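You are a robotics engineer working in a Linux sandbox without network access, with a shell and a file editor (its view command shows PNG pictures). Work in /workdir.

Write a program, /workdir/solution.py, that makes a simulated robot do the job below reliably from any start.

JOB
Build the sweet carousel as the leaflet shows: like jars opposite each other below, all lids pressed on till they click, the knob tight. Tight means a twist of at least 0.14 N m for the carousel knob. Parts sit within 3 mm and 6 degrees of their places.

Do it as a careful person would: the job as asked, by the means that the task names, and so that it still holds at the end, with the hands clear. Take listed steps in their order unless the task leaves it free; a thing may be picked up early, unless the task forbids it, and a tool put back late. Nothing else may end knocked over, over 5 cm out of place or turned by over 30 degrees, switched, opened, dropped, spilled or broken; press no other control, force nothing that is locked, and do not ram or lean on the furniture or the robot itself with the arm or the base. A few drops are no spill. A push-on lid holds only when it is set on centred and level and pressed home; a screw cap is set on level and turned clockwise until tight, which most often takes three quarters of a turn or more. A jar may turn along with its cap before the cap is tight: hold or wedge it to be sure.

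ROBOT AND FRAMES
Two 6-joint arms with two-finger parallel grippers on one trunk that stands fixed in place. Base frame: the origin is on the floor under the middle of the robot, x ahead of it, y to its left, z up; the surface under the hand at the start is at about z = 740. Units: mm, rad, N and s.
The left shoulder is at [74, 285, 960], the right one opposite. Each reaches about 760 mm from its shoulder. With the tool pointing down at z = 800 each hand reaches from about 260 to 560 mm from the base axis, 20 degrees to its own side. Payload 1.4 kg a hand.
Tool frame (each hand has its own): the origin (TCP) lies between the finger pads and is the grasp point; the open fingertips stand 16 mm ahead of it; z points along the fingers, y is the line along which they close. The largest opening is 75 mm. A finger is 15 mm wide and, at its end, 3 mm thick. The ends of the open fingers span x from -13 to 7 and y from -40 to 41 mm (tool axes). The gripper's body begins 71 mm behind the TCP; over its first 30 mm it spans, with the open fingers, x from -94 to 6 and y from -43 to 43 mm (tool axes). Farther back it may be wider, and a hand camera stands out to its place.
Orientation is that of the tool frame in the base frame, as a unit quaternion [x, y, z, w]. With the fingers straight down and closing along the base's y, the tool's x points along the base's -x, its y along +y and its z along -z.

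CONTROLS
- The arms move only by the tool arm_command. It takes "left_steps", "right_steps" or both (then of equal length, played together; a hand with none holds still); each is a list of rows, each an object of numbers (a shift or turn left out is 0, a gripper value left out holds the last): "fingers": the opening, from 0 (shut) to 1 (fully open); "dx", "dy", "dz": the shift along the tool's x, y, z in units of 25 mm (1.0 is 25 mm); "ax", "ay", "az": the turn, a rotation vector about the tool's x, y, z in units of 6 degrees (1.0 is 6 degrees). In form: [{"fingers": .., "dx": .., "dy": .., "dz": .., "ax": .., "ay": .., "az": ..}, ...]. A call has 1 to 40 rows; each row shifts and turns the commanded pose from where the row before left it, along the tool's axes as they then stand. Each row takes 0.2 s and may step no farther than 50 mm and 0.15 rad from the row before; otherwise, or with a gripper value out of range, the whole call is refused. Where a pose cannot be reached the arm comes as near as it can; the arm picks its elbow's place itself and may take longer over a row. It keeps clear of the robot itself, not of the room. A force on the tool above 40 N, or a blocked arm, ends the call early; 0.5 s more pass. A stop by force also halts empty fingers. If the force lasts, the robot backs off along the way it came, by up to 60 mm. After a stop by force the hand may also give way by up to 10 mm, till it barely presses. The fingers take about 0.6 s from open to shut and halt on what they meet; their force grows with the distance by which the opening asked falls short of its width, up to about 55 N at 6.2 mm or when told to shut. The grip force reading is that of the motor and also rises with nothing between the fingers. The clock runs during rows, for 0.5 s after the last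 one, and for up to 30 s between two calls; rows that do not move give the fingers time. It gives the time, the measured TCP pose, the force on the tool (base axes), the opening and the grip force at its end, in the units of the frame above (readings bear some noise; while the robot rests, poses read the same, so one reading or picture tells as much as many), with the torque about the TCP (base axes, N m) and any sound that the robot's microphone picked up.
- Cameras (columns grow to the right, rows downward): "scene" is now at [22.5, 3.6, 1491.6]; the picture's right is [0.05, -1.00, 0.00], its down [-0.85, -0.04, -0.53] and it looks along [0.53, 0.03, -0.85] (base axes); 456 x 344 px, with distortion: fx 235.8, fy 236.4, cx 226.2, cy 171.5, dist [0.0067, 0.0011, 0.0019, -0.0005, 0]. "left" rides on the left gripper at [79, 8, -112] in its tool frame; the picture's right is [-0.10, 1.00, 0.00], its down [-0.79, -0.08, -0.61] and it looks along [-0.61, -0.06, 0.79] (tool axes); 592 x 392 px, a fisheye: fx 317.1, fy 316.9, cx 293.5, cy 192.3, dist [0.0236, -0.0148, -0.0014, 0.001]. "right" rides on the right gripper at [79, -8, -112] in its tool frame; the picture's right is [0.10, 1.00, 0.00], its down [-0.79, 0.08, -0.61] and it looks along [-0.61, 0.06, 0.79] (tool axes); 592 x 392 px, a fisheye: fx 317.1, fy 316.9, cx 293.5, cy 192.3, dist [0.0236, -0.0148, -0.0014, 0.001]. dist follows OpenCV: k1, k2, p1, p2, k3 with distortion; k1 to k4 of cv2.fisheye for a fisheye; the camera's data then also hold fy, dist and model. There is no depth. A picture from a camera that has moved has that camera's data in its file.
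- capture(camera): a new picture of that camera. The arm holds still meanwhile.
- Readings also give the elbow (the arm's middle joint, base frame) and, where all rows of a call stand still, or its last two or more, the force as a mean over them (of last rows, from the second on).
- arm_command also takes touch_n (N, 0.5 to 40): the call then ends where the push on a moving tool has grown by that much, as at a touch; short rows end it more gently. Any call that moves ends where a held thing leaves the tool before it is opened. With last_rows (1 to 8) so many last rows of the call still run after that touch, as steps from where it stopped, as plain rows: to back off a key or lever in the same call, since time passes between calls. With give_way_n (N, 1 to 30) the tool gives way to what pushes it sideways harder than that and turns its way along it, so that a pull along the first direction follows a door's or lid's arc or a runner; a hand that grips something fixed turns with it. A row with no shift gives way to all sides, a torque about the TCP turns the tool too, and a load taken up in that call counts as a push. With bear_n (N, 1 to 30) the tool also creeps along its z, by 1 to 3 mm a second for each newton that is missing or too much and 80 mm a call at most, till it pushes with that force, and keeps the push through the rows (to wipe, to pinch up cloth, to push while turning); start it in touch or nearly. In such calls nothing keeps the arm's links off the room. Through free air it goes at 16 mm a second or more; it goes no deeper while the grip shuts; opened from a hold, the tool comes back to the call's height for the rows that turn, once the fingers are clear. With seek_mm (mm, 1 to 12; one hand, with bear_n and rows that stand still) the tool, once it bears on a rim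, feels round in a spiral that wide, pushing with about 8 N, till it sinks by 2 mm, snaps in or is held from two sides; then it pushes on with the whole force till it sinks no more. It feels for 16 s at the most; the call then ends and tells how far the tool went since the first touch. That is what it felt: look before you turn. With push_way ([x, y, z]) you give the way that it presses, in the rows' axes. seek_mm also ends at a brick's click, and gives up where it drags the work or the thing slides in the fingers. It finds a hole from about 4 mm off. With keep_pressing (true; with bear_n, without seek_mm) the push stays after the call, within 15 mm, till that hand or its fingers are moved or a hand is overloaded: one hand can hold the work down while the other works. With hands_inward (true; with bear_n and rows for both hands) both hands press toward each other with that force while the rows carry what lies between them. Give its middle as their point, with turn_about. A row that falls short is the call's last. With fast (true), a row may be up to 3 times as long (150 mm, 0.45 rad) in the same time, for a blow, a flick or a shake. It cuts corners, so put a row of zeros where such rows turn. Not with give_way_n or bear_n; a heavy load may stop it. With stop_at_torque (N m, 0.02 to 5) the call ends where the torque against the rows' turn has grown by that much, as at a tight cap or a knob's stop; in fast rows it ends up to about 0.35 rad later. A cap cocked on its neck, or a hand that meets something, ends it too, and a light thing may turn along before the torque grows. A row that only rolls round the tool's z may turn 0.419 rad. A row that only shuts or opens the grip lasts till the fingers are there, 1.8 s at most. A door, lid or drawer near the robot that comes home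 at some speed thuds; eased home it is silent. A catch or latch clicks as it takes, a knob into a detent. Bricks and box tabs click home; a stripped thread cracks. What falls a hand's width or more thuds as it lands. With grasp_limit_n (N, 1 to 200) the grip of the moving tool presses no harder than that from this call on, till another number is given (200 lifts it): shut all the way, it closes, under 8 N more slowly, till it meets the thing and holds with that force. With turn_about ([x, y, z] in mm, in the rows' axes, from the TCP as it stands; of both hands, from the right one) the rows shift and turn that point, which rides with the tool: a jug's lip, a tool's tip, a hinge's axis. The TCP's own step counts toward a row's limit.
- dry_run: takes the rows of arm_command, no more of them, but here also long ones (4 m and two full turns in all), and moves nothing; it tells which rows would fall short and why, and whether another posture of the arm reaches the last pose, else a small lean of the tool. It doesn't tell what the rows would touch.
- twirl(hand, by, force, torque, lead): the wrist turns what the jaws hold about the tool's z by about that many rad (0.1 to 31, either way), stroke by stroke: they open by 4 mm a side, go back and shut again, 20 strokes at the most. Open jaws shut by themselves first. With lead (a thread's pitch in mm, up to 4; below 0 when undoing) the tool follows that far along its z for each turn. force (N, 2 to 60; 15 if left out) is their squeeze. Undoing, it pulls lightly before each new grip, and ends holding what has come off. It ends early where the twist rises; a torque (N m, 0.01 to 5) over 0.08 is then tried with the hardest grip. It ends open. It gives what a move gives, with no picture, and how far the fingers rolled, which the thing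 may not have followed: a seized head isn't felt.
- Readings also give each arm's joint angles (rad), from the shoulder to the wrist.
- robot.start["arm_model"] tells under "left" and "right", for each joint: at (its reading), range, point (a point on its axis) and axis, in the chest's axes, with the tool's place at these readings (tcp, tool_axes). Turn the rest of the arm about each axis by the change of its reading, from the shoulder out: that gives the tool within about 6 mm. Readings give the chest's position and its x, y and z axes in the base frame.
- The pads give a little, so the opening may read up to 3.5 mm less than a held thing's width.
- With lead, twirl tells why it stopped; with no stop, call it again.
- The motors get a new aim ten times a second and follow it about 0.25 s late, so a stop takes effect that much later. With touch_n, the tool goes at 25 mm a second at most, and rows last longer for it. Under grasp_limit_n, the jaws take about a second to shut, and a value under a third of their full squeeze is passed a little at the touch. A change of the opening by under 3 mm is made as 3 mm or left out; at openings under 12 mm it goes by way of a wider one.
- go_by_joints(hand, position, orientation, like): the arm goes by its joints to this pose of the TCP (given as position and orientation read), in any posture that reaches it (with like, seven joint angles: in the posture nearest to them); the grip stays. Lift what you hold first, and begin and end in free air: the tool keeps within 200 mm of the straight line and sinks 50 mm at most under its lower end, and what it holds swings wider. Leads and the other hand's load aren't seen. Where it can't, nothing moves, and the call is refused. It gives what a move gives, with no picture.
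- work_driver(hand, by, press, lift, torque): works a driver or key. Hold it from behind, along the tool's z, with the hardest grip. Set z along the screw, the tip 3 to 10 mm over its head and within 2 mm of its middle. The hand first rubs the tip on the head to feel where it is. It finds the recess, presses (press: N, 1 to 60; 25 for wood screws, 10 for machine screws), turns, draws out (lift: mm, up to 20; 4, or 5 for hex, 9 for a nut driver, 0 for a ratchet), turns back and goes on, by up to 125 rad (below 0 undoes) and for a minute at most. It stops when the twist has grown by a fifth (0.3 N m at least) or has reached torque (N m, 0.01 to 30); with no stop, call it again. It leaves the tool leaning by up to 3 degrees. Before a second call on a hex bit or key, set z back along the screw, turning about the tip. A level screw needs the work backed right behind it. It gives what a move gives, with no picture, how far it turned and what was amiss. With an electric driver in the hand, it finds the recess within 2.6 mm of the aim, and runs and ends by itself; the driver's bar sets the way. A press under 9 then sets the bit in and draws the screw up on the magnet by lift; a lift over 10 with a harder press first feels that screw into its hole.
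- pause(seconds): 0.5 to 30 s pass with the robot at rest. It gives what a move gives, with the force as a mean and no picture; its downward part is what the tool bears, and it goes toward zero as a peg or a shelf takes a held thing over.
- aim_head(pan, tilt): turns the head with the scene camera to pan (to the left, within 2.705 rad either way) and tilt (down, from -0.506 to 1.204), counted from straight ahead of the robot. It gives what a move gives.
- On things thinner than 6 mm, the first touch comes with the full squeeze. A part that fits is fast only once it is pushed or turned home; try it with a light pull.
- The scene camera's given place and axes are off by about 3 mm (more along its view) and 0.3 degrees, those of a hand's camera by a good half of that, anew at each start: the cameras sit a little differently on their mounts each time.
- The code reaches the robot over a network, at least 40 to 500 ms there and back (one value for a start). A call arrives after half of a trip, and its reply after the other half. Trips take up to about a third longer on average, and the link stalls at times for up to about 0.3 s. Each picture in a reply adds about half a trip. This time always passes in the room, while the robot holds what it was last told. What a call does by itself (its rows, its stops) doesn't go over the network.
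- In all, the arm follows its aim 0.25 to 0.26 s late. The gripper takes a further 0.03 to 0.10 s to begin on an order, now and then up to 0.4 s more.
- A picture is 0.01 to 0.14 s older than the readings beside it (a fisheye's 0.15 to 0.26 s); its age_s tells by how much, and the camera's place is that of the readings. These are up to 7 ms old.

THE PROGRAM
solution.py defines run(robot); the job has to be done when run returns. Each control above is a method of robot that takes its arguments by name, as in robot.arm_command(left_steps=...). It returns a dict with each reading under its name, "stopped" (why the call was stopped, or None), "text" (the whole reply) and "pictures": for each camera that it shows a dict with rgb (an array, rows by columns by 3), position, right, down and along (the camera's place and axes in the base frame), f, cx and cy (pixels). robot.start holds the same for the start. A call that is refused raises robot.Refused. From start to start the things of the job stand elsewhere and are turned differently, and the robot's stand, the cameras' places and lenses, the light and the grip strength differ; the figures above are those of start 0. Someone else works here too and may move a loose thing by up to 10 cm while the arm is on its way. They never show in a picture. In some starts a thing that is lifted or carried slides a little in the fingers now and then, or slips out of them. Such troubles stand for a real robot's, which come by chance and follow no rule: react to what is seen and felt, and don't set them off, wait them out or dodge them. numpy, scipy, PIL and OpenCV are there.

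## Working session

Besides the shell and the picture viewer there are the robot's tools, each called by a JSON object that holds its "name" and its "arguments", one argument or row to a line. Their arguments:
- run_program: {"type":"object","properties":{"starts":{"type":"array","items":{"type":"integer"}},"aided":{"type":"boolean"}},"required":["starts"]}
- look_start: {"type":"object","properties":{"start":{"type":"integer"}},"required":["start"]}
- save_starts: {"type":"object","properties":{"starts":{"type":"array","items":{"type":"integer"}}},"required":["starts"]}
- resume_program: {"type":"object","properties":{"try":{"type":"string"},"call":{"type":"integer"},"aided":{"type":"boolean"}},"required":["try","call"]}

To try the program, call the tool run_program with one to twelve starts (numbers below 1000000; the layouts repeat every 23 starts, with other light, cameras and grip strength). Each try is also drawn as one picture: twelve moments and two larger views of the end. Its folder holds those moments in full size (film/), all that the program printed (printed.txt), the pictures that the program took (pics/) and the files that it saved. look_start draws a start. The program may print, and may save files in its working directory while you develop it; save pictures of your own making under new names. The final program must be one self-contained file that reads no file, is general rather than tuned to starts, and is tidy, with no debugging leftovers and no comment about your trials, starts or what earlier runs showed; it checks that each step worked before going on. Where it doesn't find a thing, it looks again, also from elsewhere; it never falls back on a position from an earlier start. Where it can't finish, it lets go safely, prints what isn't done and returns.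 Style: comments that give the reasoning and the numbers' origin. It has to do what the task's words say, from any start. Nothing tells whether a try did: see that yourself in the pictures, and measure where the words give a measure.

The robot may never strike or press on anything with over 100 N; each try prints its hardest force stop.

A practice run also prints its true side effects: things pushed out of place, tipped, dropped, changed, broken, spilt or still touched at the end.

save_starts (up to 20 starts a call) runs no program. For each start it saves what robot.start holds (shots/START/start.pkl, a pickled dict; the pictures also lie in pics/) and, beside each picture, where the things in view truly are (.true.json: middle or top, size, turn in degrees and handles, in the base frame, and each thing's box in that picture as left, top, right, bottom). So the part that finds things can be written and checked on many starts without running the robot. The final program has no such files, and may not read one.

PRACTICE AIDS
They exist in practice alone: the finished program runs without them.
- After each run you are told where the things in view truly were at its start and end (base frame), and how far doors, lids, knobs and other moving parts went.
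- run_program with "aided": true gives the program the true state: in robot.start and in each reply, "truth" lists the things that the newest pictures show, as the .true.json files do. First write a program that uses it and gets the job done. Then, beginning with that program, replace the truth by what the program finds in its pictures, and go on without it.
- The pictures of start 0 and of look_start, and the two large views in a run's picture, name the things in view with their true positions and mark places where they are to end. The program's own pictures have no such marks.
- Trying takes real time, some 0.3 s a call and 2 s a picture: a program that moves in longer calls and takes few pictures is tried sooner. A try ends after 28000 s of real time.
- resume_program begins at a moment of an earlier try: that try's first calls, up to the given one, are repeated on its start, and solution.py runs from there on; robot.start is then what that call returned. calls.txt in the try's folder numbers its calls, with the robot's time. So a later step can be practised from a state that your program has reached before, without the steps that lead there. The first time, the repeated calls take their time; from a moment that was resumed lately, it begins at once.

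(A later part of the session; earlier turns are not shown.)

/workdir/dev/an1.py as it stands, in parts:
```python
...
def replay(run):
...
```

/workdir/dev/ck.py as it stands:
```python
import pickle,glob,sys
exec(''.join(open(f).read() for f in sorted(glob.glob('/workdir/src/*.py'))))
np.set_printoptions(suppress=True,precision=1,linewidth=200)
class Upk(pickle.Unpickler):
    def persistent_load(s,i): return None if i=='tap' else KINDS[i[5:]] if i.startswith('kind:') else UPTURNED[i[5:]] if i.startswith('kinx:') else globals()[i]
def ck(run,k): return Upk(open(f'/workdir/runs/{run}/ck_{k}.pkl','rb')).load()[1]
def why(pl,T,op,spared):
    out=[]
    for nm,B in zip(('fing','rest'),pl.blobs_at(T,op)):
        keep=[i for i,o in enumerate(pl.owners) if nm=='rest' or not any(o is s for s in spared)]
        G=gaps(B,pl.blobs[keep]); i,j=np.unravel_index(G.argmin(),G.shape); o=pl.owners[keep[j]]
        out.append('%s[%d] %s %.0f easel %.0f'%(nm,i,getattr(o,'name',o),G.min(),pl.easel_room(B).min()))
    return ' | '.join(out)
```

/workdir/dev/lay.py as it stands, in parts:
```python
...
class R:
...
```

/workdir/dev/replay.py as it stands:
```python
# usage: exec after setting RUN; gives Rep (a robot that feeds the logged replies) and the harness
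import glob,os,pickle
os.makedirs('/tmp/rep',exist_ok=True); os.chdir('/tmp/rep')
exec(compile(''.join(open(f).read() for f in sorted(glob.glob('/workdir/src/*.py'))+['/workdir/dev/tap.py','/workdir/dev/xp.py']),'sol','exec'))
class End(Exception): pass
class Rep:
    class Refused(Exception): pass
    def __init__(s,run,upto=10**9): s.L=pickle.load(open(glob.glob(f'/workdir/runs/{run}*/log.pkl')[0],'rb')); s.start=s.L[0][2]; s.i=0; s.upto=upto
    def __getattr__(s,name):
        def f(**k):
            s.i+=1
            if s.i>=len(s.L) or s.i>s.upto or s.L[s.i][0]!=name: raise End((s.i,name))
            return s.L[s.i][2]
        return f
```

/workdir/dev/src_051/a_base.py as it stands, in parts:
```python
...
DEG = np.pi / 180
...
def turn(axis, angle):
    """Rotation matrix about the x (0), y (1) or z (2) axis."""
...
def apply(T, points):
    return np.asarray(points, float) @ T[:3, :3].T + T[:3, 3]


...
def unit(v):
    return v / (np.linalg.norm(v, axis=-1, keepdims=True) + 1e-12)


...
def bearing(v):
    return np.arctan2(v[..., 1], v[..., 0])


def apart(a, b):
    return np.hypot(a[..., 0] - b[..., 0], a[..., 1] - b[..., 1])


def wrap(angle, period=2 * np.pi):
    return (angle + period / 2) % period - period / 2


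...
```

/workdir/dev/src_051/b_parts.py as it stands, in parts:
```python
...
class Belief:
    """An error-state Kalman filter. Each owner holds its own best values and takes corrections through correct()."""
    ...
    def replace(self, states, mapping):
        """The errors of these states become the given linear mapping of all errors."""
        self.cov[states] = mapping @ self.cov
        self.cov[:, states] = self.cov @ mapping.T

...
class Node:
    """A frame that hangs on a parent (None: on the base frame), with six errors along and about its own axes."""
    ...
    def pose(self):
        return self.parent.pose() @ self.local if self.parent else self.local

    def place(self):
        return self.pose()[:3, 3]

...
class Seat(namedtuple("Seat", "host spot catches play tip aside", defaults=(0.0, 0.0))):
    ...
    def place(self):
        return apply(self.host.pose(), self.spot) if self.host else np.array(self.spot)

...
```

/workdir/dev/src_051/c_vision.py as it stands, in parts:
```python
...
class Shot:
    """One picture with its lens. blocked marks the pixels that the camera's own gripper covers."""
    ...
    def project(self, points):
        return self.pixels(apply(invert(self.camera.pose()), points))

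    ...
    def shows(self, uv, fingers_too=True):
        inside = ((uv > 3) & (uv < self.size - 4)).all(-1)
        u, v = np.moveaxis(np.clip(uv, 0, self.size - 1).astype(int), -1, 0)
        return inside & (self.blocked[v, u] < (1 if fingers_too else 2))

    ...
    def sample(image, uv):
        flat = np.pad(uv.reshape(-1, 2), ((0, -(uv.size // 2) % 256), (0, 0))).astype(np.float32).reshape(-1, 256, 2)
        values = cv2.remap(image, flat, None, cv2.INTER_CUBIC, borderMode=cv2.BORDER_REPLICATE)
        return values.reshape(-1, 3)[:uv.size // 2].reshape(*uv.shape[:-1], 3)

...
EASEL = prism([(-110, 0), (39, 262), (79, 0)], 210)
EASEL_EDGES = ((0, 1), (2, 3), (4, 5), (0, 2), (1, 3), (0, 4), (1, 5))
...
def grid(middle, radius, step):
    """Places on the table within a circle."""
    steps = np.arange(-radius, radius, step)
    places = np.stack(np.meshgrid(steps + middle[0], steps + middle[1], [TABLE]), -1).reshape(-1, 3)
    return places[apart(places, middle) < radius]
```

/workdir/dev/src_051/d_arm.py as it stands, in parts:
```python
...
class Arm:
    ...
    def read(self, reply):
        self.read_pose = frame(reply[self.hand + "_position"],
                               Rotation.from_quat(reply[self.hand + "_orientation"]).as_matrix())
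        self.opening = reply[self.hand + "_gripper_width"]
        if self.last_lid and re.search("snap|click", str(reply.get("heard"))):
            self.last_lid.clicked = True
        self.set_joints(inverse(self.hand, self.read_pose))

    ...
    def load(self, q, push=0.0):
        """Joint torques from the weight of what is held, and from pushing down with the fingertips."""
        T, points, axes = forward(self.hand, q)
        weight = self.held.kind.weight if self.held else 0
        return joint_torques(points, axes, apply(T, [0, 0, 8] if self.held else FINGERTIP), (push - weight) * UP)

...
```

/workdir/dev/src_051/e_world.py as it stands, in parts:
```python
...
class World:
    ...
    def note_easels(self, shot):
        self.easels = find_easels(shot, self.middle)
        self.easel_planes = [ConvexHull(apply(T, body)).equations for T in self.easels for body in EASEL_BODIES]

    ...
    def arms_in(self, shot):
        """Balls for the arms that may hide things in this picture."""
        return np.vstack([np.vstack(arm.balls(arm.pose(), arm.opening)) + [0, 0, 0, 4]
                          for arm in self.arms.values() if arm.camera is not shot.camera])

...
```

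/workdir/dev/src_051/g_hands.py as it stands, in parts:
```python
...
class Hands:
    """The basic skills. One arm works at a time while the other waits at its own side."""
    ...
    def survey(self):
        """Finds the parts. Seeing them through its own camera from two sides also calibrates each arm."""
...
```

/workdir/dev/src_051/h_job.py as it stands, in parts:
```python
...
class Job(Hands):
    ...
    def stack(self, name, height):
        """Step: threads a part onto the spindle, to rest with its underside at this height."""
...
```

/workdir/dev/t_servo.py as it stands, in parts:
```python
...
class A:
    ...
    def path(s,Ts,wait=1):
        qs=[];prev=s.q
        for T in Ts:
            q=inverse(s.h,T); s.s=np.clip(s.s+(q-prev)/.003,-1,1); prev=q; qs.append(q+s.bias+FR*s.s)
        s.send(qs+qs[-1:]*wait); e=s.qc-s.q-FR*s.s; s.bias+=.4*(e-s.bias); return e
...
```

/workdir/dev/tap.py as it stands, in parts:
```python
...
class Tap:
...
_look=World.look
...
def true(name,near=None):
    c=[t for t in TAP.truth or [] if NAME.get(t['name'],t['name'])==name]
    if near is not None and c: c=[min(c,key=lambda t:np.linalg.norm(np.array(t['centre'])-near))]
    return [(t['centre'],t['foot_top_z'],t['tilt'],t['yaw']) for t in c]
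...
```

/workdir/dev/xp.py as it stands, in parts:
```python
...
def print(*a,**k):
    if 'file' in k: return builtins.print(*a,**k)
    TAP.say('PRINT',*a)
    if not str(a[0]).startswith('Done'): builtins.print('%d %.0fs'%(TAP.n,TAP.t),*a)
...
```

View /workdir/v/a.png

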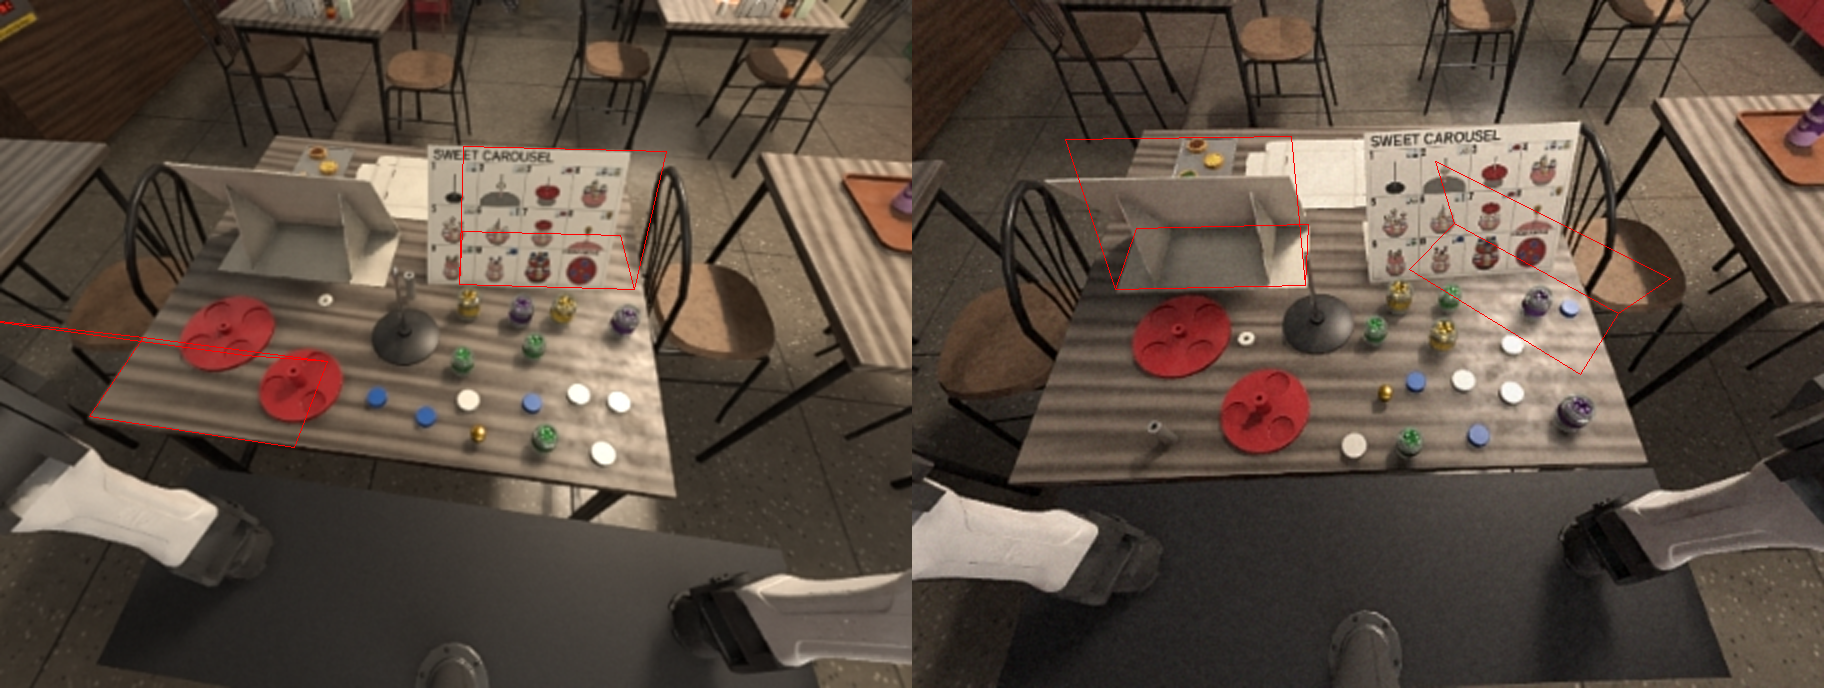

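```bash
cd /workdir && ls shots | tr '\n' ' '; echo; ls runs/*/log.pkl | wc -l; ls runs/*/log.pkl | sed 's/.*start//; s/\/.*//' | sort -n | uniq | tr '\n' ' '; echo; ls dev; python - <<'EOF'
import json,glob
f=sorted(glob.glob('/workdir/shots/0/pics/*scene*.true.json'))[0]
t=json.load(open(f)); t=t if isinstance(t,list) else t.get('things',t)
print([x['name'] for x in t])
EOF
df -h /workdir | tail -1
```

```text
0 1 10 11 12 13 14 15 16 17 18 19 2 20 21 22 3 4 5 6 7 8 9 
132
0 1 2 3 4 5 6 7 8 9 10 11 12 13 14 15 16 17 18 19 20 21 22 28 34 37 43 44 45 46 47 48 49 50 51 52 53 54 55 58 59 60 61 62 63 64 65 66 67 68 69 70 71 72 73 74 75 76 77 78 79 80 81 82 83 84 85 86 87 88 89 90 91 92 93 94 106 129 
alt.py
alt2.py
alt3.py
an1.py
an2.py
an3.py
an4.py
an5.py
an6.py
an7.py
ba.py
band.py
band2.py
band3.py
ck.py
eas.py
easel.py
easel2.py
ed.py
first.py
kinfit.py
knob.py
lay.py
layouts.pkl
lie.py
lying.py
mock.py
mock2.py
moved.py
offs.py
q.py
q2.py
r72.py
replay.py
replay0.py
resurvey.py
safe_047.py
same.py
scenes.pkl
src_039
src_043
src_045
src_048
src_050
src_051
src_pre_tidy
steady.py
steady2.py
summ.py
t1.py
t10.py
t11.py
t12.py
t13.py
t14.py
t15.py
t16.py
t17.py
t18.py
t19.py
t2.py
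t3.py
t4.py
t5.py
t6.py
t7.py
t8.py
t9.py
t_servo.py
tap.py
track.py
up1.py
up2.py
up3.py
vis0.py
x1.py
x2.py
x3.py
xbase.py
xp.py
['carousel foot', 'nylon washer', 'large carousel tier', 'lemon drop jar', 'grape drop jar', 'lemon drop jar', 'grape drop jar', 'small carousel tier', 'mint drop jar', 'mint drop jar', 'mint drop jar', 'spindle sleeve', 'large jar lid', 'large jar lid', 'large jar lid', 'large jar lid']
/dev/vda        252G   19G   63G  23% /
```

```bash
cd /workdir && cat dev/easel2.py | head -50 | cut -c1-200; cat dev/resurvey.py | cut -c1-200; cat > dev/ecol.py <<'EOF'
# collects, for each start, the survey's pictures with calibrated camera poses, the parts' places and the easels found
import sys
exec(open('/workdir/dev/replay.py').read())
World.look=_look
_sh=World.shoot
def shoot(s,camera):
    shot=_sh(s,camera); SH.append((camera,shot,rep.L[rep.i][2]['pictures'][camera])); return shot
World.shoot=shoot
def look(s,camera):
    shot=_look(s,camera); POSE[id(shot)]=shot.camera.pose(),s.arms_in(shot); return shot
World.look=look
Hands.find=lambda s,n:None
for run in sys.argv[1:]:
    SH=[];POSE={}
    try:
        rep=Rep(run); TAP=Tap(rep); job=Job(TAP); job.survey()
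    except End as e: builtins.print(run,'diverged',e,len(SH)); 
    except Exception as e: builtins.print(run,'error',e); continue
    if len(SH)<2 or SH[0][0]!='scene': continue
    w=job.world
    out=dict(run=run,middle=w.middle,easels=w.easels,parts=[(p.name,p.place()) for p in w.parts if not p.lost],
        shots=[(c,pic,s.blocked,w.scene.pose() if c=='scene' else POSE[id(s)][0]) for c,s,pic in SH if id(s) in POSE or c=='scene'])
    pickle.dump(out,open('/workdir/v/ec_%03d.pkl'%int(run.split('start')[1]),'wb')); builtins.print(run,len(out['shots']),len(out['parts']),flush=True)
EOF
python - <<'EOF'
import glob
d={}
for f in sorted(glob.glob('/workdir/runs/*/log.pkl')):
    r=f.split('/')[-2]
    import os
    if os.path.exists(f.replace('log.pkl','ck_0.pkl')): d[int(r.split('start')[1])]=r
L=[d[k] for k in sorted(d)]; print(len(L),L[:50])
open('/workdir/v/runsA','w').write(' '.join(L[::2])); open('/workdir/v/runsB','w').write(' '.join(L[1::2]))
EOF
```

```text
import pickle,glob,sys,time
exec(''.join(open(f).read() for f in sorted(glob.glob('/workdir/src/*.py'))))
np.set_printoptions(suppress=True,precision=2,linewidth=200)
S=pickle.load(open('dev/scenes.pkl','rb')); B=Belief()
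EASEL = np.array([(x, y, z) for x, z in ((0, 0), (149, 262), (189, 0)) for y in (-210, 210)], float)
EASEL_EDGES = ((0, 1), (2, 3), (4, 5), (0, 2), (1, 3), (0, 4), (1, 5))
def easels(shot, middle):
    # Closing the picture wipes out the leaflet's drawings.
    light = np.log(cv2.morphologyEx(shot.image, cv2.MORPH_CLOSE, np.ones((7, 7))) + 10)
    centre = EASEL.mean(0)
    edges = np.vstack([np.linspace(EASEL[i], EASEL[j], 8)[1:-1] for i, j in EASEL_EDGES]) - centre

    def best(places, angles, band):
        options = []
        for angle in angles:
            inside, outside = (shot.sample(light, shot.project(places[:, None] + size * edges @ turn(2, angle).T + centre[2] * UP)).min(2)
                               for size in (1 - band, 1 + band))
            costs = np.tanh((outside - inside) / .3).mean(1)
            options.append((costs.min(), places[costs.argmin()], angle))
        return cheapest(options)

    places, poses = grid(middle, 700, 15), []
    places = places[shot.shows(shot.project(places))]
    for facing in bearing(middle) + np.array([0, np.pi]):
        options = []
        for angle in facing + np.arange(-45, 46, 5) * DEG:
            cost, place, angle = best(places, [angle], .08)
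            for step, band in ((5, .05), (2, .03)):
                cost, place, angle = best(grid(place, 5 * step, step), angle + np.arange(-2, 3) * step / 3 * DEG, band)
            options.append((cost, place, angle))
        cost, place, angle = cheapest(options)
        poses.append((cost, frame(place, turn(2, angle)) @ frame(-centre * [1, 1, 0])))
        places = places[apart(places, place) > 400]
    return poses
ims=[]
for k in range(23):
    sh=Shot(S[k],Node(B,None,camera_frame(S[k]),np.zeros(6))); eye=sh.camera.pose(); mid=eye[:3, 3] + eye[:3, 2] * (TABLE - eye[2, 3]) / eye[2, 2]
    col=World.table_colour(None,sh,mid); t=time.time()
    pl=grid(mid,700,20); pl=pl[sh.shows(sh.project(pl))]
    r=easels(sh,mid); print(k,'%.1fs'%(time.time()-t),mid[:2].round(),[(round(-float(c),2),T[:2,3].round(),round(bearing(T[:3,0])/DEG)) for c,T in r])
    im=cv2.resize(sh.image[...,::-1].astype(np.uint8),None,fx=2,fy=2,interpolation=cv2.INTER_CUBIC)
    for c,T in r:
        uv=(sh.project(apply(T,EASEL))+.5)*2-.5
        for i,j in EASEL_EDGES: cv2.line(im,tuple(np.round(uv[i]).astype(int).tolist()),tuple(np.round(uv[j]).astype(int).tolist()),(0,0,255),1)
    ims.append(im[70:340,150:780])
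ims.append(0*ims[0])
cv2.imwrite('v/a.png',np.vstack([np.hstack(ims[i*3:i*3+3]) for i in range(8)]))
exec(open('/workdir/dev/replay.py').read())
import sys
class Rep2(Rep):
    # the logged runs have only one first scene picture
    def __getattr__(s,name):
        f=Rep.__getattr__(s,name)
        def g(**k):
            r=f(**k)
            if s.i==3 and not s.__dict__.get('again'): s.again=1; s.i=2
            return r
        return g
_n=World.note_easels
def ne(s,shot):
    _n(s,shot); builtins.print('   easels',[(apply(T,[-110,0,0])[:2].round().tolist(),round(bearing(T[:3,0])/DEG)) for T in s.easels],end='')
World.note_easels=ne
for run in sys.argv[1:]:
    TAP=Tap(Rep2(run)); J=Job(TAP); J.find=lambda n:0
    builtins.print(run,end='')
    try: J.survey()
    except End as e: builtins.print(e)
    L=pickle.load(open('/workdir/dev/layouts.pkl','rb'))[int(run.split('start')[1])%23]
    builtins.print('\n   absent',J.absent(KINDS),'false',[(p.name,p.place()[:2].round().tolist()) for p in J.world.parts if not p.lost and not any(m==p.name and apart(np.array(c),p.place())<15 for m,c
78 ['042_start0', '028_start1', '030_start2', '038_start3', '028_start4', '030_start5', '028_start6', '028_start7', '030_start8', '030_start9', '030_start10', '043_start11', '030_start12', '030_start13', '044_start14', '030_start15', '038_start16', '038_start17', '038_start18', '038_start19', '043_start20', '038_start21', '039_start22', '039_start28', '039_start34', '044_start37', '039_start43', '039_start44', '043_start45', '045_start46', '045_start47', '045_start48', '045_start49', '045_start50', '045_start51', '045_start52', '045_start53', '045_start54', '045_start55', '048_start58', '048_start59', '044_start60', '048_start61', '048_start62', '048_start63', '048_start64', '048_start65', '048_start66',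 '048_start67', '048_start68']
```

```bash
cd /workdir && cat > dev/ecol.py <<'EOF'
# collects, for each start, the survey's pictures with calibrated camera poses, the parts' places and the easels found
import sys
exec(open('/workdir/dev/replay.py').read())
World.look=_look
class Stub:
    def __init__(s,start): s.start=start; s.r=None
    def capture(s,**k): return s.r
    def pause(s,**k): return s.last
for run in sys.argv[1:]:
    L=pickle.load(open(f'/workdir/runs/{run}/log.pkl','rb')); R=Stub(L[0][2]); w=World(R); shots=[]; first=None
    for n,k,r in L[1:22]:
        if n in('arm_command','pause'):
            R.last=r
            for a in w.arms.values(): a.read(r)
        if n=='capture':
            c=k['camera']; R.r=r
            if first is None:
                if c!='scene': break
                first=w.shoot(c),r['pictures'][c]; w.note_easels(first[0])
            elif c=='scene': continue
            shot=w.look(c)
            if c!='scene': shots.append((c,r['pictures'][c],shot.blocked,shot.camera.pose()))
            if len(shots)==4: break
    if first is None: builtins.print(run,'no'); continue
    w.note_easels(first[0])
    out=dict(run=run,middle=w.middle,easels=w.easels,parts=[(p.name,p.place(),p.origin is None) for p in w.parts if not p.lost],
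        shots=[('scene',first[1],first[0].blocked,w.scene.pose())]+shots)
    pickle.dump(out,open('/workdir/v/ec_%03d.pkl'%int(run.split('start')[1]),'wb')); builtins.print(run[4:],len(out['shots']),len(out['parts']),end='; ',flush=True)
EOF
export OMP_NUM_THREADS=1 OPENBLAS_NUM_THREADS=1; time (python dev/ecol.py $(cat v/runsA) > v/l0.log 2>&1 & python dev/ecol.py $(cat v/runsB) > v/l1.log 2>&1; wait); cat v/l0.log v/l1.log | cut -c1-1500
```

```text
start0 5 20; start2 5 20; start4 5 20; start6 5 20; start8 5 20; start10 5 20; start12 5 19; start14 5 20; start16 5 20; start18 5 20; start20 5 20; Traceback (most recent call last):
  File "/workdir/dev/ecol.py", line 21, in <module>
    shot=w.look(c)
  File "sol", line 1183, in look
  File "sol", line 2602, in g
NameError: name 'TAP' is not defined. Did you mean: 'Tap'?
start1 5 20; start3 5 20; Traceback (most recent call last):
  File "/workdir/dev/ecol.py", line 21, in <module>
    shot=w.look(c)
  File "sol", line 1183, in look
  File "sol", line 2602, in g
NameError: name 'TAP' is not defined. Did you mean: 'Tap'?
real	2m0.057s
user	2m25.291s
sys	0m7.095s
```

```bash
cd /workdir && sed -i 's/^class Stub:/class TAP:\n    say=staticmethod(lambda *a:0)\nclass Stub:/; s/^for run in sys.argv\[1:\]:/for run in sys.argv[1:]:\n    if os.path.exists("\/workdir\/v\/ec_%03d.pkl"%int(run.split("start")[1])): continue/' dev/ecol.py; export OMP_NUM_THREADS=1 OPENBLAS_NUM_THREADS=1; time (python dev/ecol.py $(cat v/runsA) > v/l0.log 2>&1 & python dev/ecol.py $(cat v/runsB) > v/l1.log 2>&1; wait); cat v/l0.log v/l1.log | cut -c1-1500; echo; python - <<'EOF'
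import pickle,glob,numpy as np
D=[pickle.load(open(f,'rb')) for f in sorted(glob.glob('/workdir/v/ec_*.pkl'))]
by={}
for d in D: by.setdefault(int(d['run'].split('start')[1])%23,[]).append(d)
for k in sorted(by):
    print(k,' | '.join(d['run'].split('start')[1]+':'+' '.join('%d,%d,%d'%(*T[:2,3],round(np.degrees(np.arctan2(T[1,0],T[0,0])))%360) for T in sorted(d['easels'],key=lambda T:T[1,3])) for d in by[k]))
EOF
```

```text
start22 5 20; start34 5 20; start43 5 20; start45 5 20; start47 5 20; start49 5 20; start51 5 20; start53 5 20; start55 5 20; start59 5 20; start61 5 20; start63 5 20; start65 5 20; start67 5 20; start69 5 20; start71 5 20; start73 5 20; start75 5 20; start77 5 20; start79 5 20; start81 5 20; start83 5 19; start85 5 20; start87 5 20; start89 5 20; start91 5 20; start93 5 20; start106 5 19; start5 5 20; start7 5 20; start9 5 20; start11 5 20; start13 5 20; start15 5 20; start17 5 20; start19 5 20; start21 5 20; start28 5 20; start37 5 19; start44 5 20; start46 5 20; start48 5 19; start50 5 20; start52 5 20; start54 5 20; start58 5 19; start60 5 19; start62 5 20; start64 5 20; start66 5 19; start68 5 20; start70 5 20; start72 5 19; start74 5 20; start76 5 20; start78 5 20; start80 5 19; start82 5 20; start84 5 20; start86 5 19; start88 5 20; start90 5 18; start92 5 20; start94 5 20; start129 5 20; 

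0 0:821,-261,9 739,275,181 | 46:829,-267,8 745,275,180 | 69:828,-269,9 742,273,180 | 92:826,-268,9 745,272,181
1 1:717,-278,11 640,272,180 | 47:712,-280,11 639,271,180 | 70:715,-283,11 641,272,180 | 93:718,-280,11 640,273,180
2 2:693,-180,4 641,370,180 | 48:698,-178,3 645,372,180 | 71:691,-175,3 642,373,180 | 94:696,-5,356 126,602,222
3 3:791,-203,5 737,379,180 | 49:795,-209,5 745,375,180 | 72:790,-210,5 740,377,180
4 4:752,-226,0 687,324,180 | 50:751,-233,1 691,318,180 | 73:759,-238,0 700,315,180
5 5:833,-144,4 790,424,180 | 28:838,-140,5 790,429,180 | 51:829,-149,4 789,422,179 | 74:838,-145,4 793,419,180
6 6:846,-134,359 790,381,179 | 52:929,-209,179 822,380,359 | 75:842,-137,359 792,369,181
7 7:740,-72,356 683,429,180 | 53:743,-80,357 689,424,180 | 76:742,-75,356 687,424,181
8 8:740,-184,1 693,378,180 | 54:733,-184,2 684,369,181 | 77:740,-182,2 692,376,181
9 9:806,-139,4 747,420,180 | 55:804,-138,5 741,420,180 | 78:797,-132,5 734,426,181
10 10:741,-260,356 688,323,179 | 79:750,-263,356 695,323,180
11 11:813,470,49 373,823,222 | 34:816,475,50 365,823,219 | 80:816,467,50 -60,606,252
12 12:803,-152,4 736,420,180 | 58:802,-155,4 741,420,180 | 81:805,-155,3 741,420,180
13 13:751,-4,357 692,475,180 | 59:751,-5,359 692,474,181 | 82:747,0,358 688,481,180
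14 14:797,-261,0 741,276,181 | 37:799,-259,0 743,278,180 | 60:795,-266,2 740,270,181 | 83:788,-263,359 736,271,180 | 106:797,-262,0 744,274,180 | 129:795,-259,359 743,274,181
15 15:831,-83,0 787,426,181 | 61:833,-88,0 796,423,180 | 84:833,-93,0 798,421,181
16 16:807,-104,6 739,473,181 | 62:800,-103,6 736,476,180 | 85:803,-111,6 741,466,180
17 17:807,-34,7 741,423,180 | 63:809,-36,6 743,421,180 | 86:804,-35,7 737,428,180
18 18:834,-218,1 790,273,179 | 64:920,-314,178 816,269,1 | 87:843,-215,3 792,272,180
19 19:807,-36,5 739,473,181 | 65:813,-41,5 745,471,180 | 88:822,-116,5 330,549,179
20 20:859,-166,12 794,368,181 | 43:859,-163,12 792,369,181 | 66:859,-156,11 789,373,181 | 89:853,-161,11 788,377,181
21 21:742,-233,2 692,321,180 | 44:745,-233,2 693,324,180 | 67:740,-231,1 691,321,181 | 90:570,-332,139 720,325,0
22 22:731,-37,356 692,474,180 | 45:728,-42,357 693,470,180 | 68:729,-39,356 693,472,180 | 91:722,-46,357 689,467,180
real	6m3.970s
user	10m20.229s
sys	0m15.840s
```

```bash
cd /workdir && cat > dev/ev.py <<'EOF'
exec(open('/workdir/dev/ck.py').read())
B=Belief()
def load(k):
    d=pickle.load(open('/workdir/v/ec_%03d.pkl'%k,'rb')); S=[]
    for c,pic,blocked,T in d['shots']:
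        s=Shot(pic,Node(B,None,T,np.zeros(6))); s.blocked=blocked; S.append(s); B.cov=np.zeros((0,0)); B.owners=[]
    d['S']=S; return d
def draw(s,easels,z=1.0,edges=None):
    im=cv2.resize(s.image[...,::-1].astype(np.uint8),None,fx=z,fy=z,interpolation=cv2.INTER_CUBIC)
    for T in easels:
        for a,b in edges if edges is not None else [(EASEL[i],EASEL[j]) for i,j in EASEL_EDGES]:
            uv=(s.project(apply(T,np.linspace(a,b,12)))+.5)*z-.5
            for u in uv[(abs(uv)<3000).all(1)]: cv2.circle(im,tuple(np.round(u*16).astype(int).tolist()),14,(0,0,255),-1,cv2.LINE_AA,4)
    return im[::-1,::-1] if s.fisheye else im
def sheet(rows,f='/workdir/v/a.png'):
    H=max(i.shape[0] for r in rows for i in r)
    R=[np.hstack([np.pad(i,((0,H-i.shape[0]),(0,0),(0,0))) for i in r]) for r in rows]; W=max(r.shape[1] for r in R)
    cv2.imwrite(f,np.vstack([np.pad(r,((0,0),(0,W-r.shape[1]),(0,0))) for r in R]))
if __name__=='__main__' and sys.argv[0].endswith('ev.py'):
    rows=[]
    for k in map(int,sys.argv[1:]):
        d=load(k); rows.append([draw(d['S'][0],d['easels'],1.3)[20:290]]+[draw(s,d['easels'],.6) for s in d['S'][1:]])
    sheet(rows)
EOF
python dev/ev.py 11 80 94 64 85
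```

```text
(no output)
```

View /workdir/v/a.png

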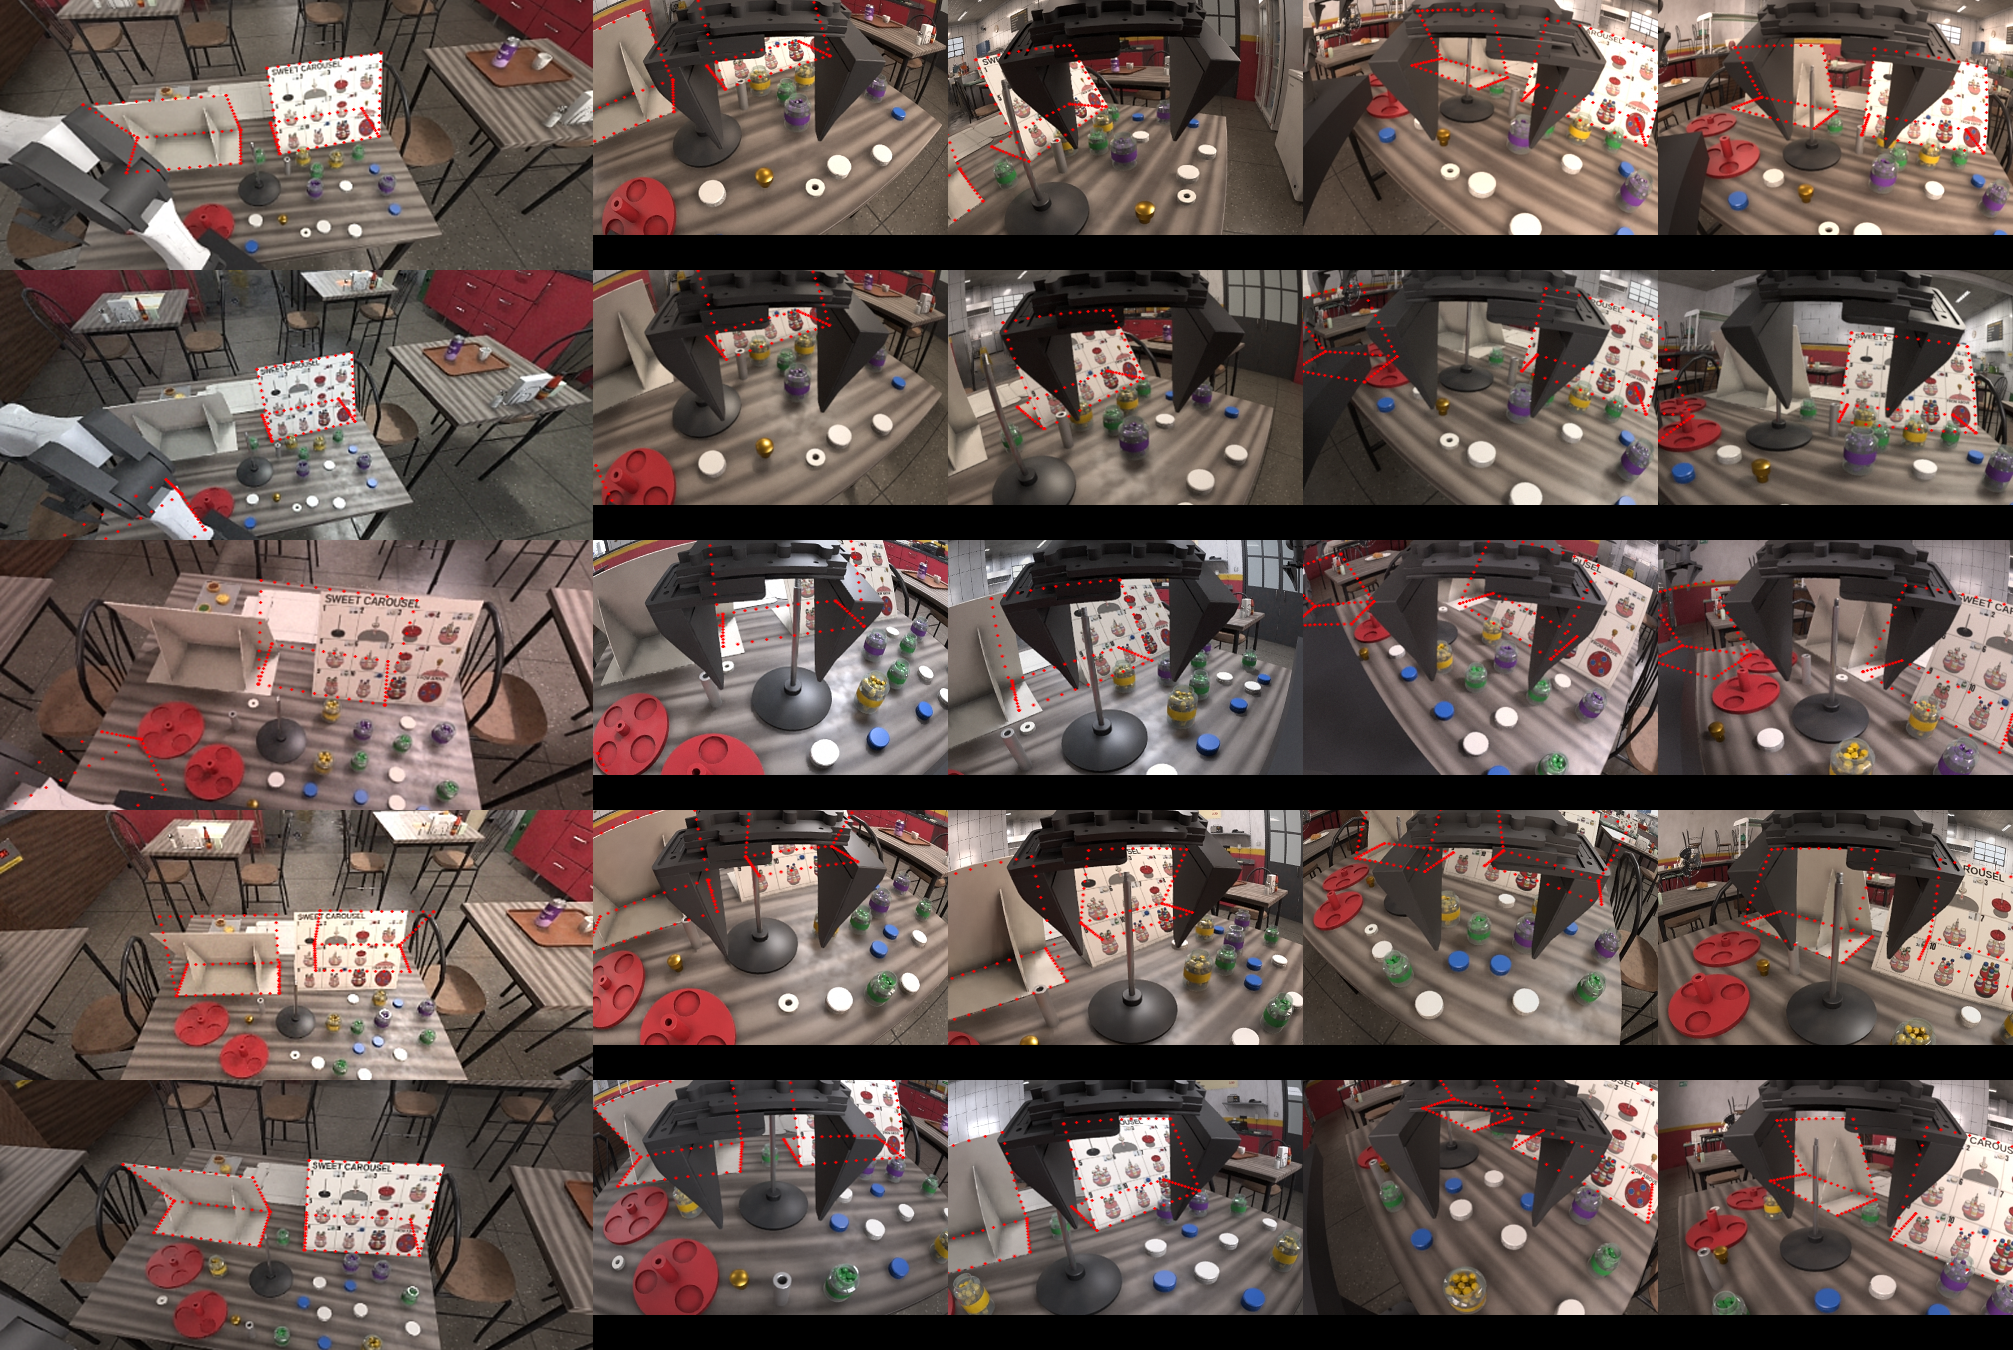

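```bash
cd /workdir && cat > dev/eg.py <<'EOF'
# ground truth for the easels, and their mean look in their own frame
exec(open('/workdir/dev/ev.py').read())
KS=[int(f[-7:-4]) for f in sorted(glob.glob('/workdir/v/ec_*.pkl'))]
BAD={52,64,80,88,90,94}
raw={k:pickle.load(open('/workdir/v/ec_%03d.pkl'%k,'rb'))['easels'] for k in KS}
GT={}
for k in KS:
    src=k if k not in BAD else next(j for j in KS if j%23==k%23 and j not in BAD)
    GT[k]=sorted(raw[src],key=lambda T:-T[0,0])
pickle.dump(GT,open('/workdir/v/egt.pkl','wb'))
F=[];Bk=[]
for k in KS:
    if k in BAD: continue
    d=load(k); s=d['S'][0]
    u,y=np.meshgrid(np.linspace(1.15,-.15,196),np.linspace(250,-250,251),indexing='ij')
    P=np.stack([-110+149*u,y,262*u],-1)
    im=s.sample(s.image,s.project(apply(GT[k][0],P))); F.append(np.log(np.maximum(im,0)+10)-np.log(np.percentile(im[30:160,30:220],80,axis=(0,1))+10))
    im2=s.sample(s.image,s.project(apply(GT[k][1],P*[1,-1,1]))); 
    x,y=np.meshgrid(np.linspace(-130,130,131),np.linspace(-250,250,251),indexing='ij')
    im3=s.sample(s.image,s.project(apply(GT[k][1],np.stack([x,y,0*x],-1))))
    im=np.vstack([im2,im3]); Bk.append(np.log(np.maximum(im,0)+10)-np.log(np.percentile(im2[30:160,30:220],60,axis=(0,1))+10))
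def vis(A): 
    m=np.mean(A,0); return [cv2.resize(np.clip(x,0,255).astype(np.uint8),None,fx=2,fy=2) for x in (np.exp(m[...,::-1])*190,np.repeat((128+900*(m[...,1]-m[...,0]))[...,None],3,2),np.std(A,0)*500)]
sheet([vis(F),vis(Bk)])
EOF
python dev/eg.py
```

```text
(no output)
```

View /workdir/v/a.png

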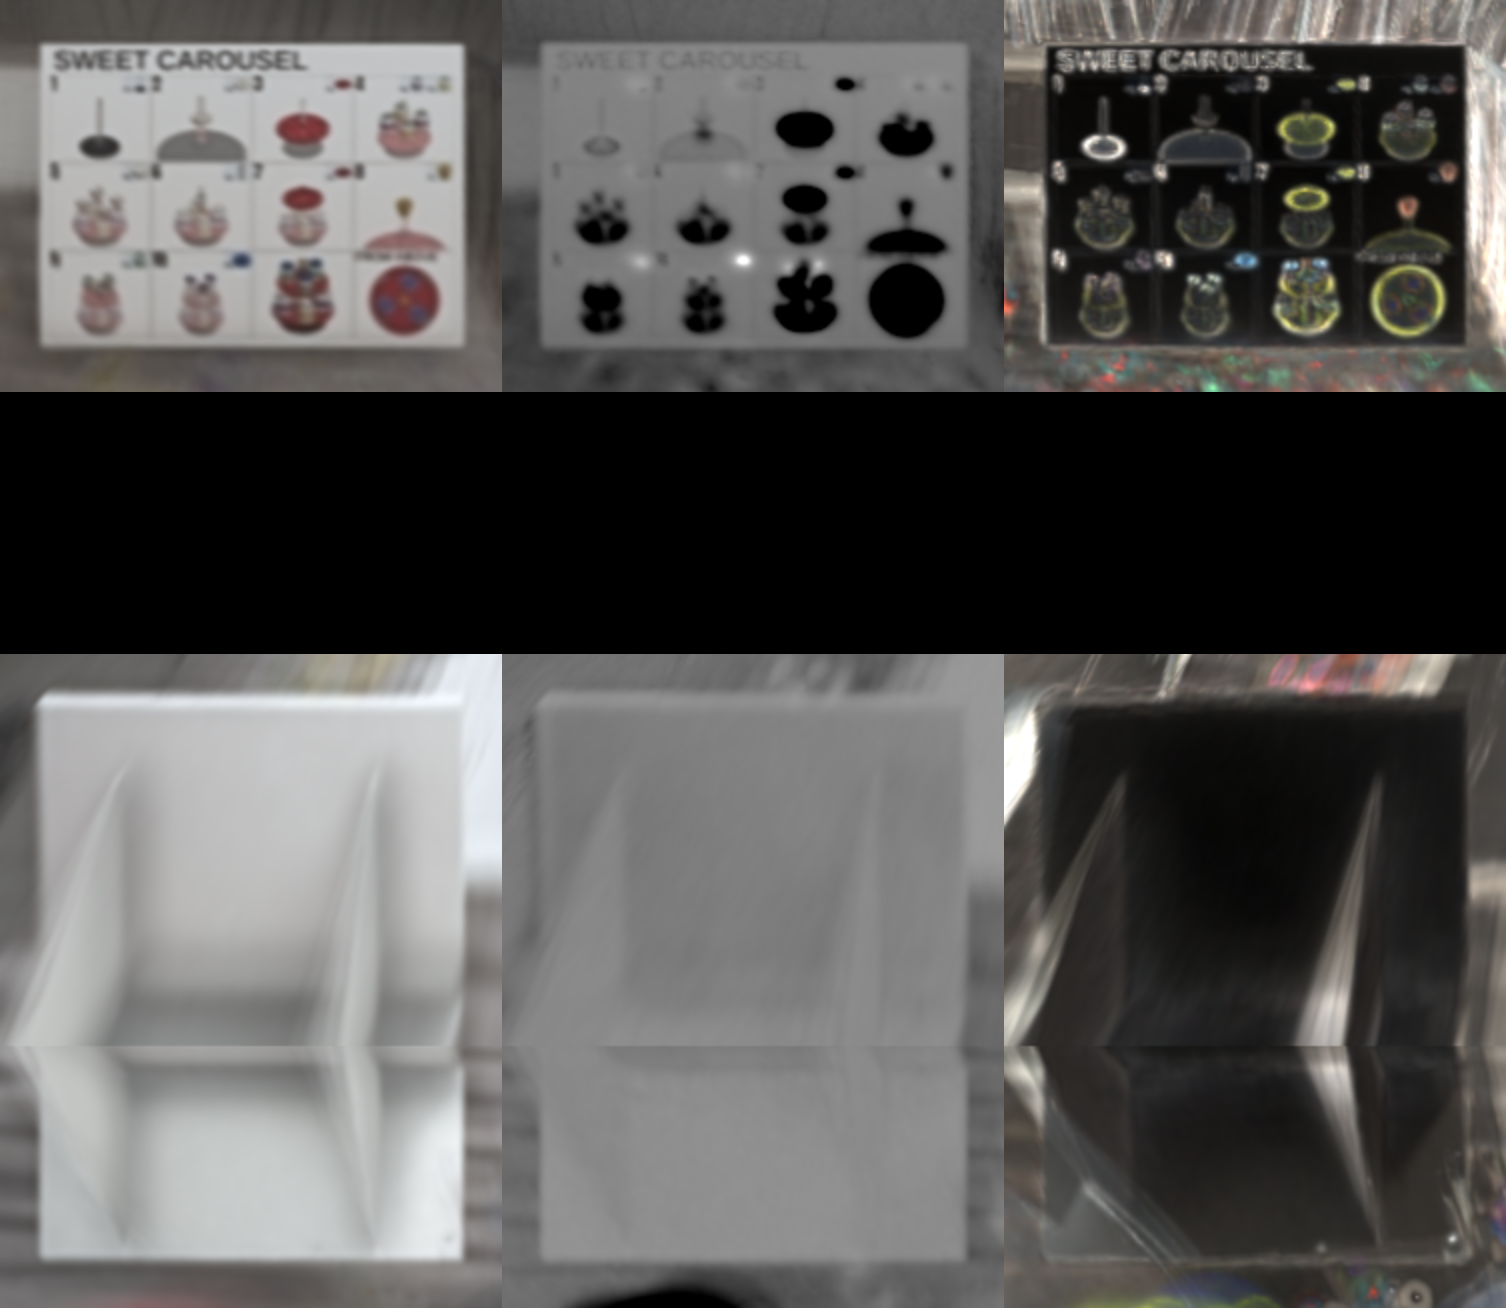

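```bash
cd /workdir && cat > dev/eh.py <<'EOF'
exec(open('/workdir/dev/ev.py').read())
import time
KS=[int(f[-7:-4]) for f in sorted(glob.glob('/workdir/v/ec_*.pkl'))]
GT=pickle.load(open('/workdir/v/egt.pkl','rb'))
SL=unit(np.array([149.,0,262])); Y=np.array([0,1.,0]); X=np.array([1.,0,0])
def board(u,y): return np.array([-110+149*u,y,262*u])
def base(x,y): return np.array([x,y,0.])
ys=(-195,-100,0,100,195); rows=(.135,.4,.7)
FRONT=[(board(1,y),-SL) for y in ys]+[(board(0,y),SL) for y in ys]+[(board(u,210*s),-s*Y) for s in(1,-1) for u in (.135,.27,.4,.55,.7,.9)]
FRONT+=[(board(u,y+25*s),s*Y) for u in rows for y in (-150,-50,50,150) for s in (1,-1)]
ys=np.linspace(-180,180,7)
BACK=[(board(1,y),-SL) for y in ys]+[(base(79,y),-X) for y in ys]+[(board(u,210*s),-s*Y) for s in(1,-1) for u in (.3,.5,.7,.9)]+[(base(x,210*s),-s*Y) for s in(1,-1) for x in (-60,-20,20,60)]
FOLD=[(board(.1,y),SL) for y in (-80,0,80)]+[(base(-80,y),X) for y in (-80,0,80)]
def prep(s,k,blur):
    L=np.log(cv2.GaussianBlur(s.image,(0,0),blur*(2 if s.fisheye else 1))+10)
    return (L[...,1]+k*(L[...,1]-L[...,0])).astype(np.float32)
def samp(im,uv): return cv2.remap(im,uv.astype(np.float32),None,cv2.INTER_LINEAR,borderMode=cv2.BORDER_REPLICATE)
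def score(views,P,places,angle,band,sc):
    M,H=np.array(P).transpose(1,0,2); tot=0
    for s,im in views:
        a,b=(s.project(places[:,None]+(M+z*H)@turn(2,angle).T) for z in (band,-band))
        tot=tot+(np.tanh((samp(im,a)-samp(im,b))/sc)*s.shows(a)*s.shows(b)).mean(1)
    return tot
def margins(d,k,P,face,views,sc):
    mid=d['middle']; places=grid(mid,700,15); s=d['S'][0]; places=places[s.shows(s.project(places))&(np.hypot(*places[:,:2].T)>620)]
    G=GT[k][face]; good=bad=-9
    for angle in bearing(mid)+face*np.pi+np.arange(-45,46,5)*DEG:
        v=score(views,P,places,angle,15,sc); near=(apart(places,G[:3,3])<45)&(abs(wrap(angle-bearing(G[:3,0])))<13*DEG)
        if near.any(): good=max(good,v[near].max())
        v[near]=-9
        if v.max()>bad: bad=v.max(); where=places[v.argmax()]-G[:3,3],wrap(angle-bearing(G[:3,0]))/DEG
    return good,bad,where
if sys.argv[0].endswith('eh.py'):
  for kk,sc,fold in eval(sys.argv[1]):
    R=[]
    for k in [52,64,80,88,90,94,11,34,0,9,21,45,66,71,77,83,93]:
        d=load(k); v=[(d['S'][0],prep(d['S'][0],kk,.7))]
        R.append([margins(d,k,P,f,v,sc)[:2] for f,P in enumerate((FRONT,BACK+FOLD*fold))])
    R=np.array(R); np.set_printoptions(precision=2)
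    print(kk,sc,fold,'front margin min %.2f mean %.2f good min %.2f'%((R[:,0,0]-R[:,0,1]).min(),(R[:,0,0]-R[:,0,1]).mean(),R[:,0,0].min()),'back',(R[:,1,0]-R[:,1,1]),'good min %.2f'%R[:,1,0].min(),flush=True)
EOF
export OMP_NUM_THREADS=1 OPENBLAS_NUM_THREADS=1; time (python dev/eh.py "[(0,.3,0),(0,.3,1),(3,.3,1),(3,.15,1)]" > v/l0.log 2>&1 & python dev/eh.py "[(3,.3,0),(6,.3,1),(6,.3,2),(10,.3,1)]" > v/l1.log 2>&1; wait); cat v/l0.log v/l1.log
```

```text
0 0.3 0 front margin min 0.05 mean 0.21 good min 0.70 back [-0.06  0.04 -0.06 -0.06 -0.01  0.08 -0.02 -0.03  0.16  0.14  0.16  0.17  0.04  0.13  0.17  0.28  0.27] good min 0.42
0 0.3 1 front margin min 0.05 mean 0.21 good min 0.70 back [ 0.01  0.08  0.01 -0.08  0.02  0.1   0.06  0.02  0.18  0.09  0.2   0.12  0.02  0.1   0.17  0.28  0.29] good min 0.44
3 0.3 1 front margin min 0.09 mean 0.21 good min 0.75 back [-0.02 -0.   -0.05 -0.08 -0.04  0.03 -0.02 -0.05  0.18  0.07  0.13  0.12 -0.01  0.06  0.14  0.29  0.24] good min 0.41
3 0.15 1 front margin min 0.10 mean 0.20 good min 0.81 back [-0.06  0.04 -0.06 -0.02 -0.07  0.04 -0.07 -0.11  0.17 -0.04  0.1   0.07 -0.02  0.01  0.13  0.24  0.21] good min 0.47
3 0.3 0 front margin min 0.09 mean 0.21 good min 0.75 back [-0.12 -0.06 -0.15 -0.07 -0.03  0.05 -0.09 -0.06  0.17  0.09  0.11  0.17  0.02  0.04  0.1   0.26  0.23] good min 0.39
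6 0.3 1 front margin min 0.10 mean 0.20 good min 0.74 back [-0.09 -0.07 -0.12 -0.06 -0.07  0.04 -0.07 -0.1   0.18  0.02  0.11  0.12 -0.01  0.02  0.12  0.25  0.19] good min 0.36
6 0.3 2 front margin min 0.10 mean 0.20 good min 0.74 back [-0.07 -0.05 -0.12 -0.06 -0.07  0.02 -0.1  -0.06  0.15 -0.03  0.07  0.1  -0.01 -0.01  0.13  0.23  0.15] good min 0.37
10 0.3 1 front margin min 0.07 mean 0.20 good min 0.73 back [-0.19 -0.14 -0.14 -0.05 -0.12 -0.01 -0.14 -0.12  0.15 -0.05  0.02  0.12 -0.03 -0.02  0.11  0.2   0.16] good min 0.38
real	1m5.665s
user	2m9.078s
sys	0m0.500s
```

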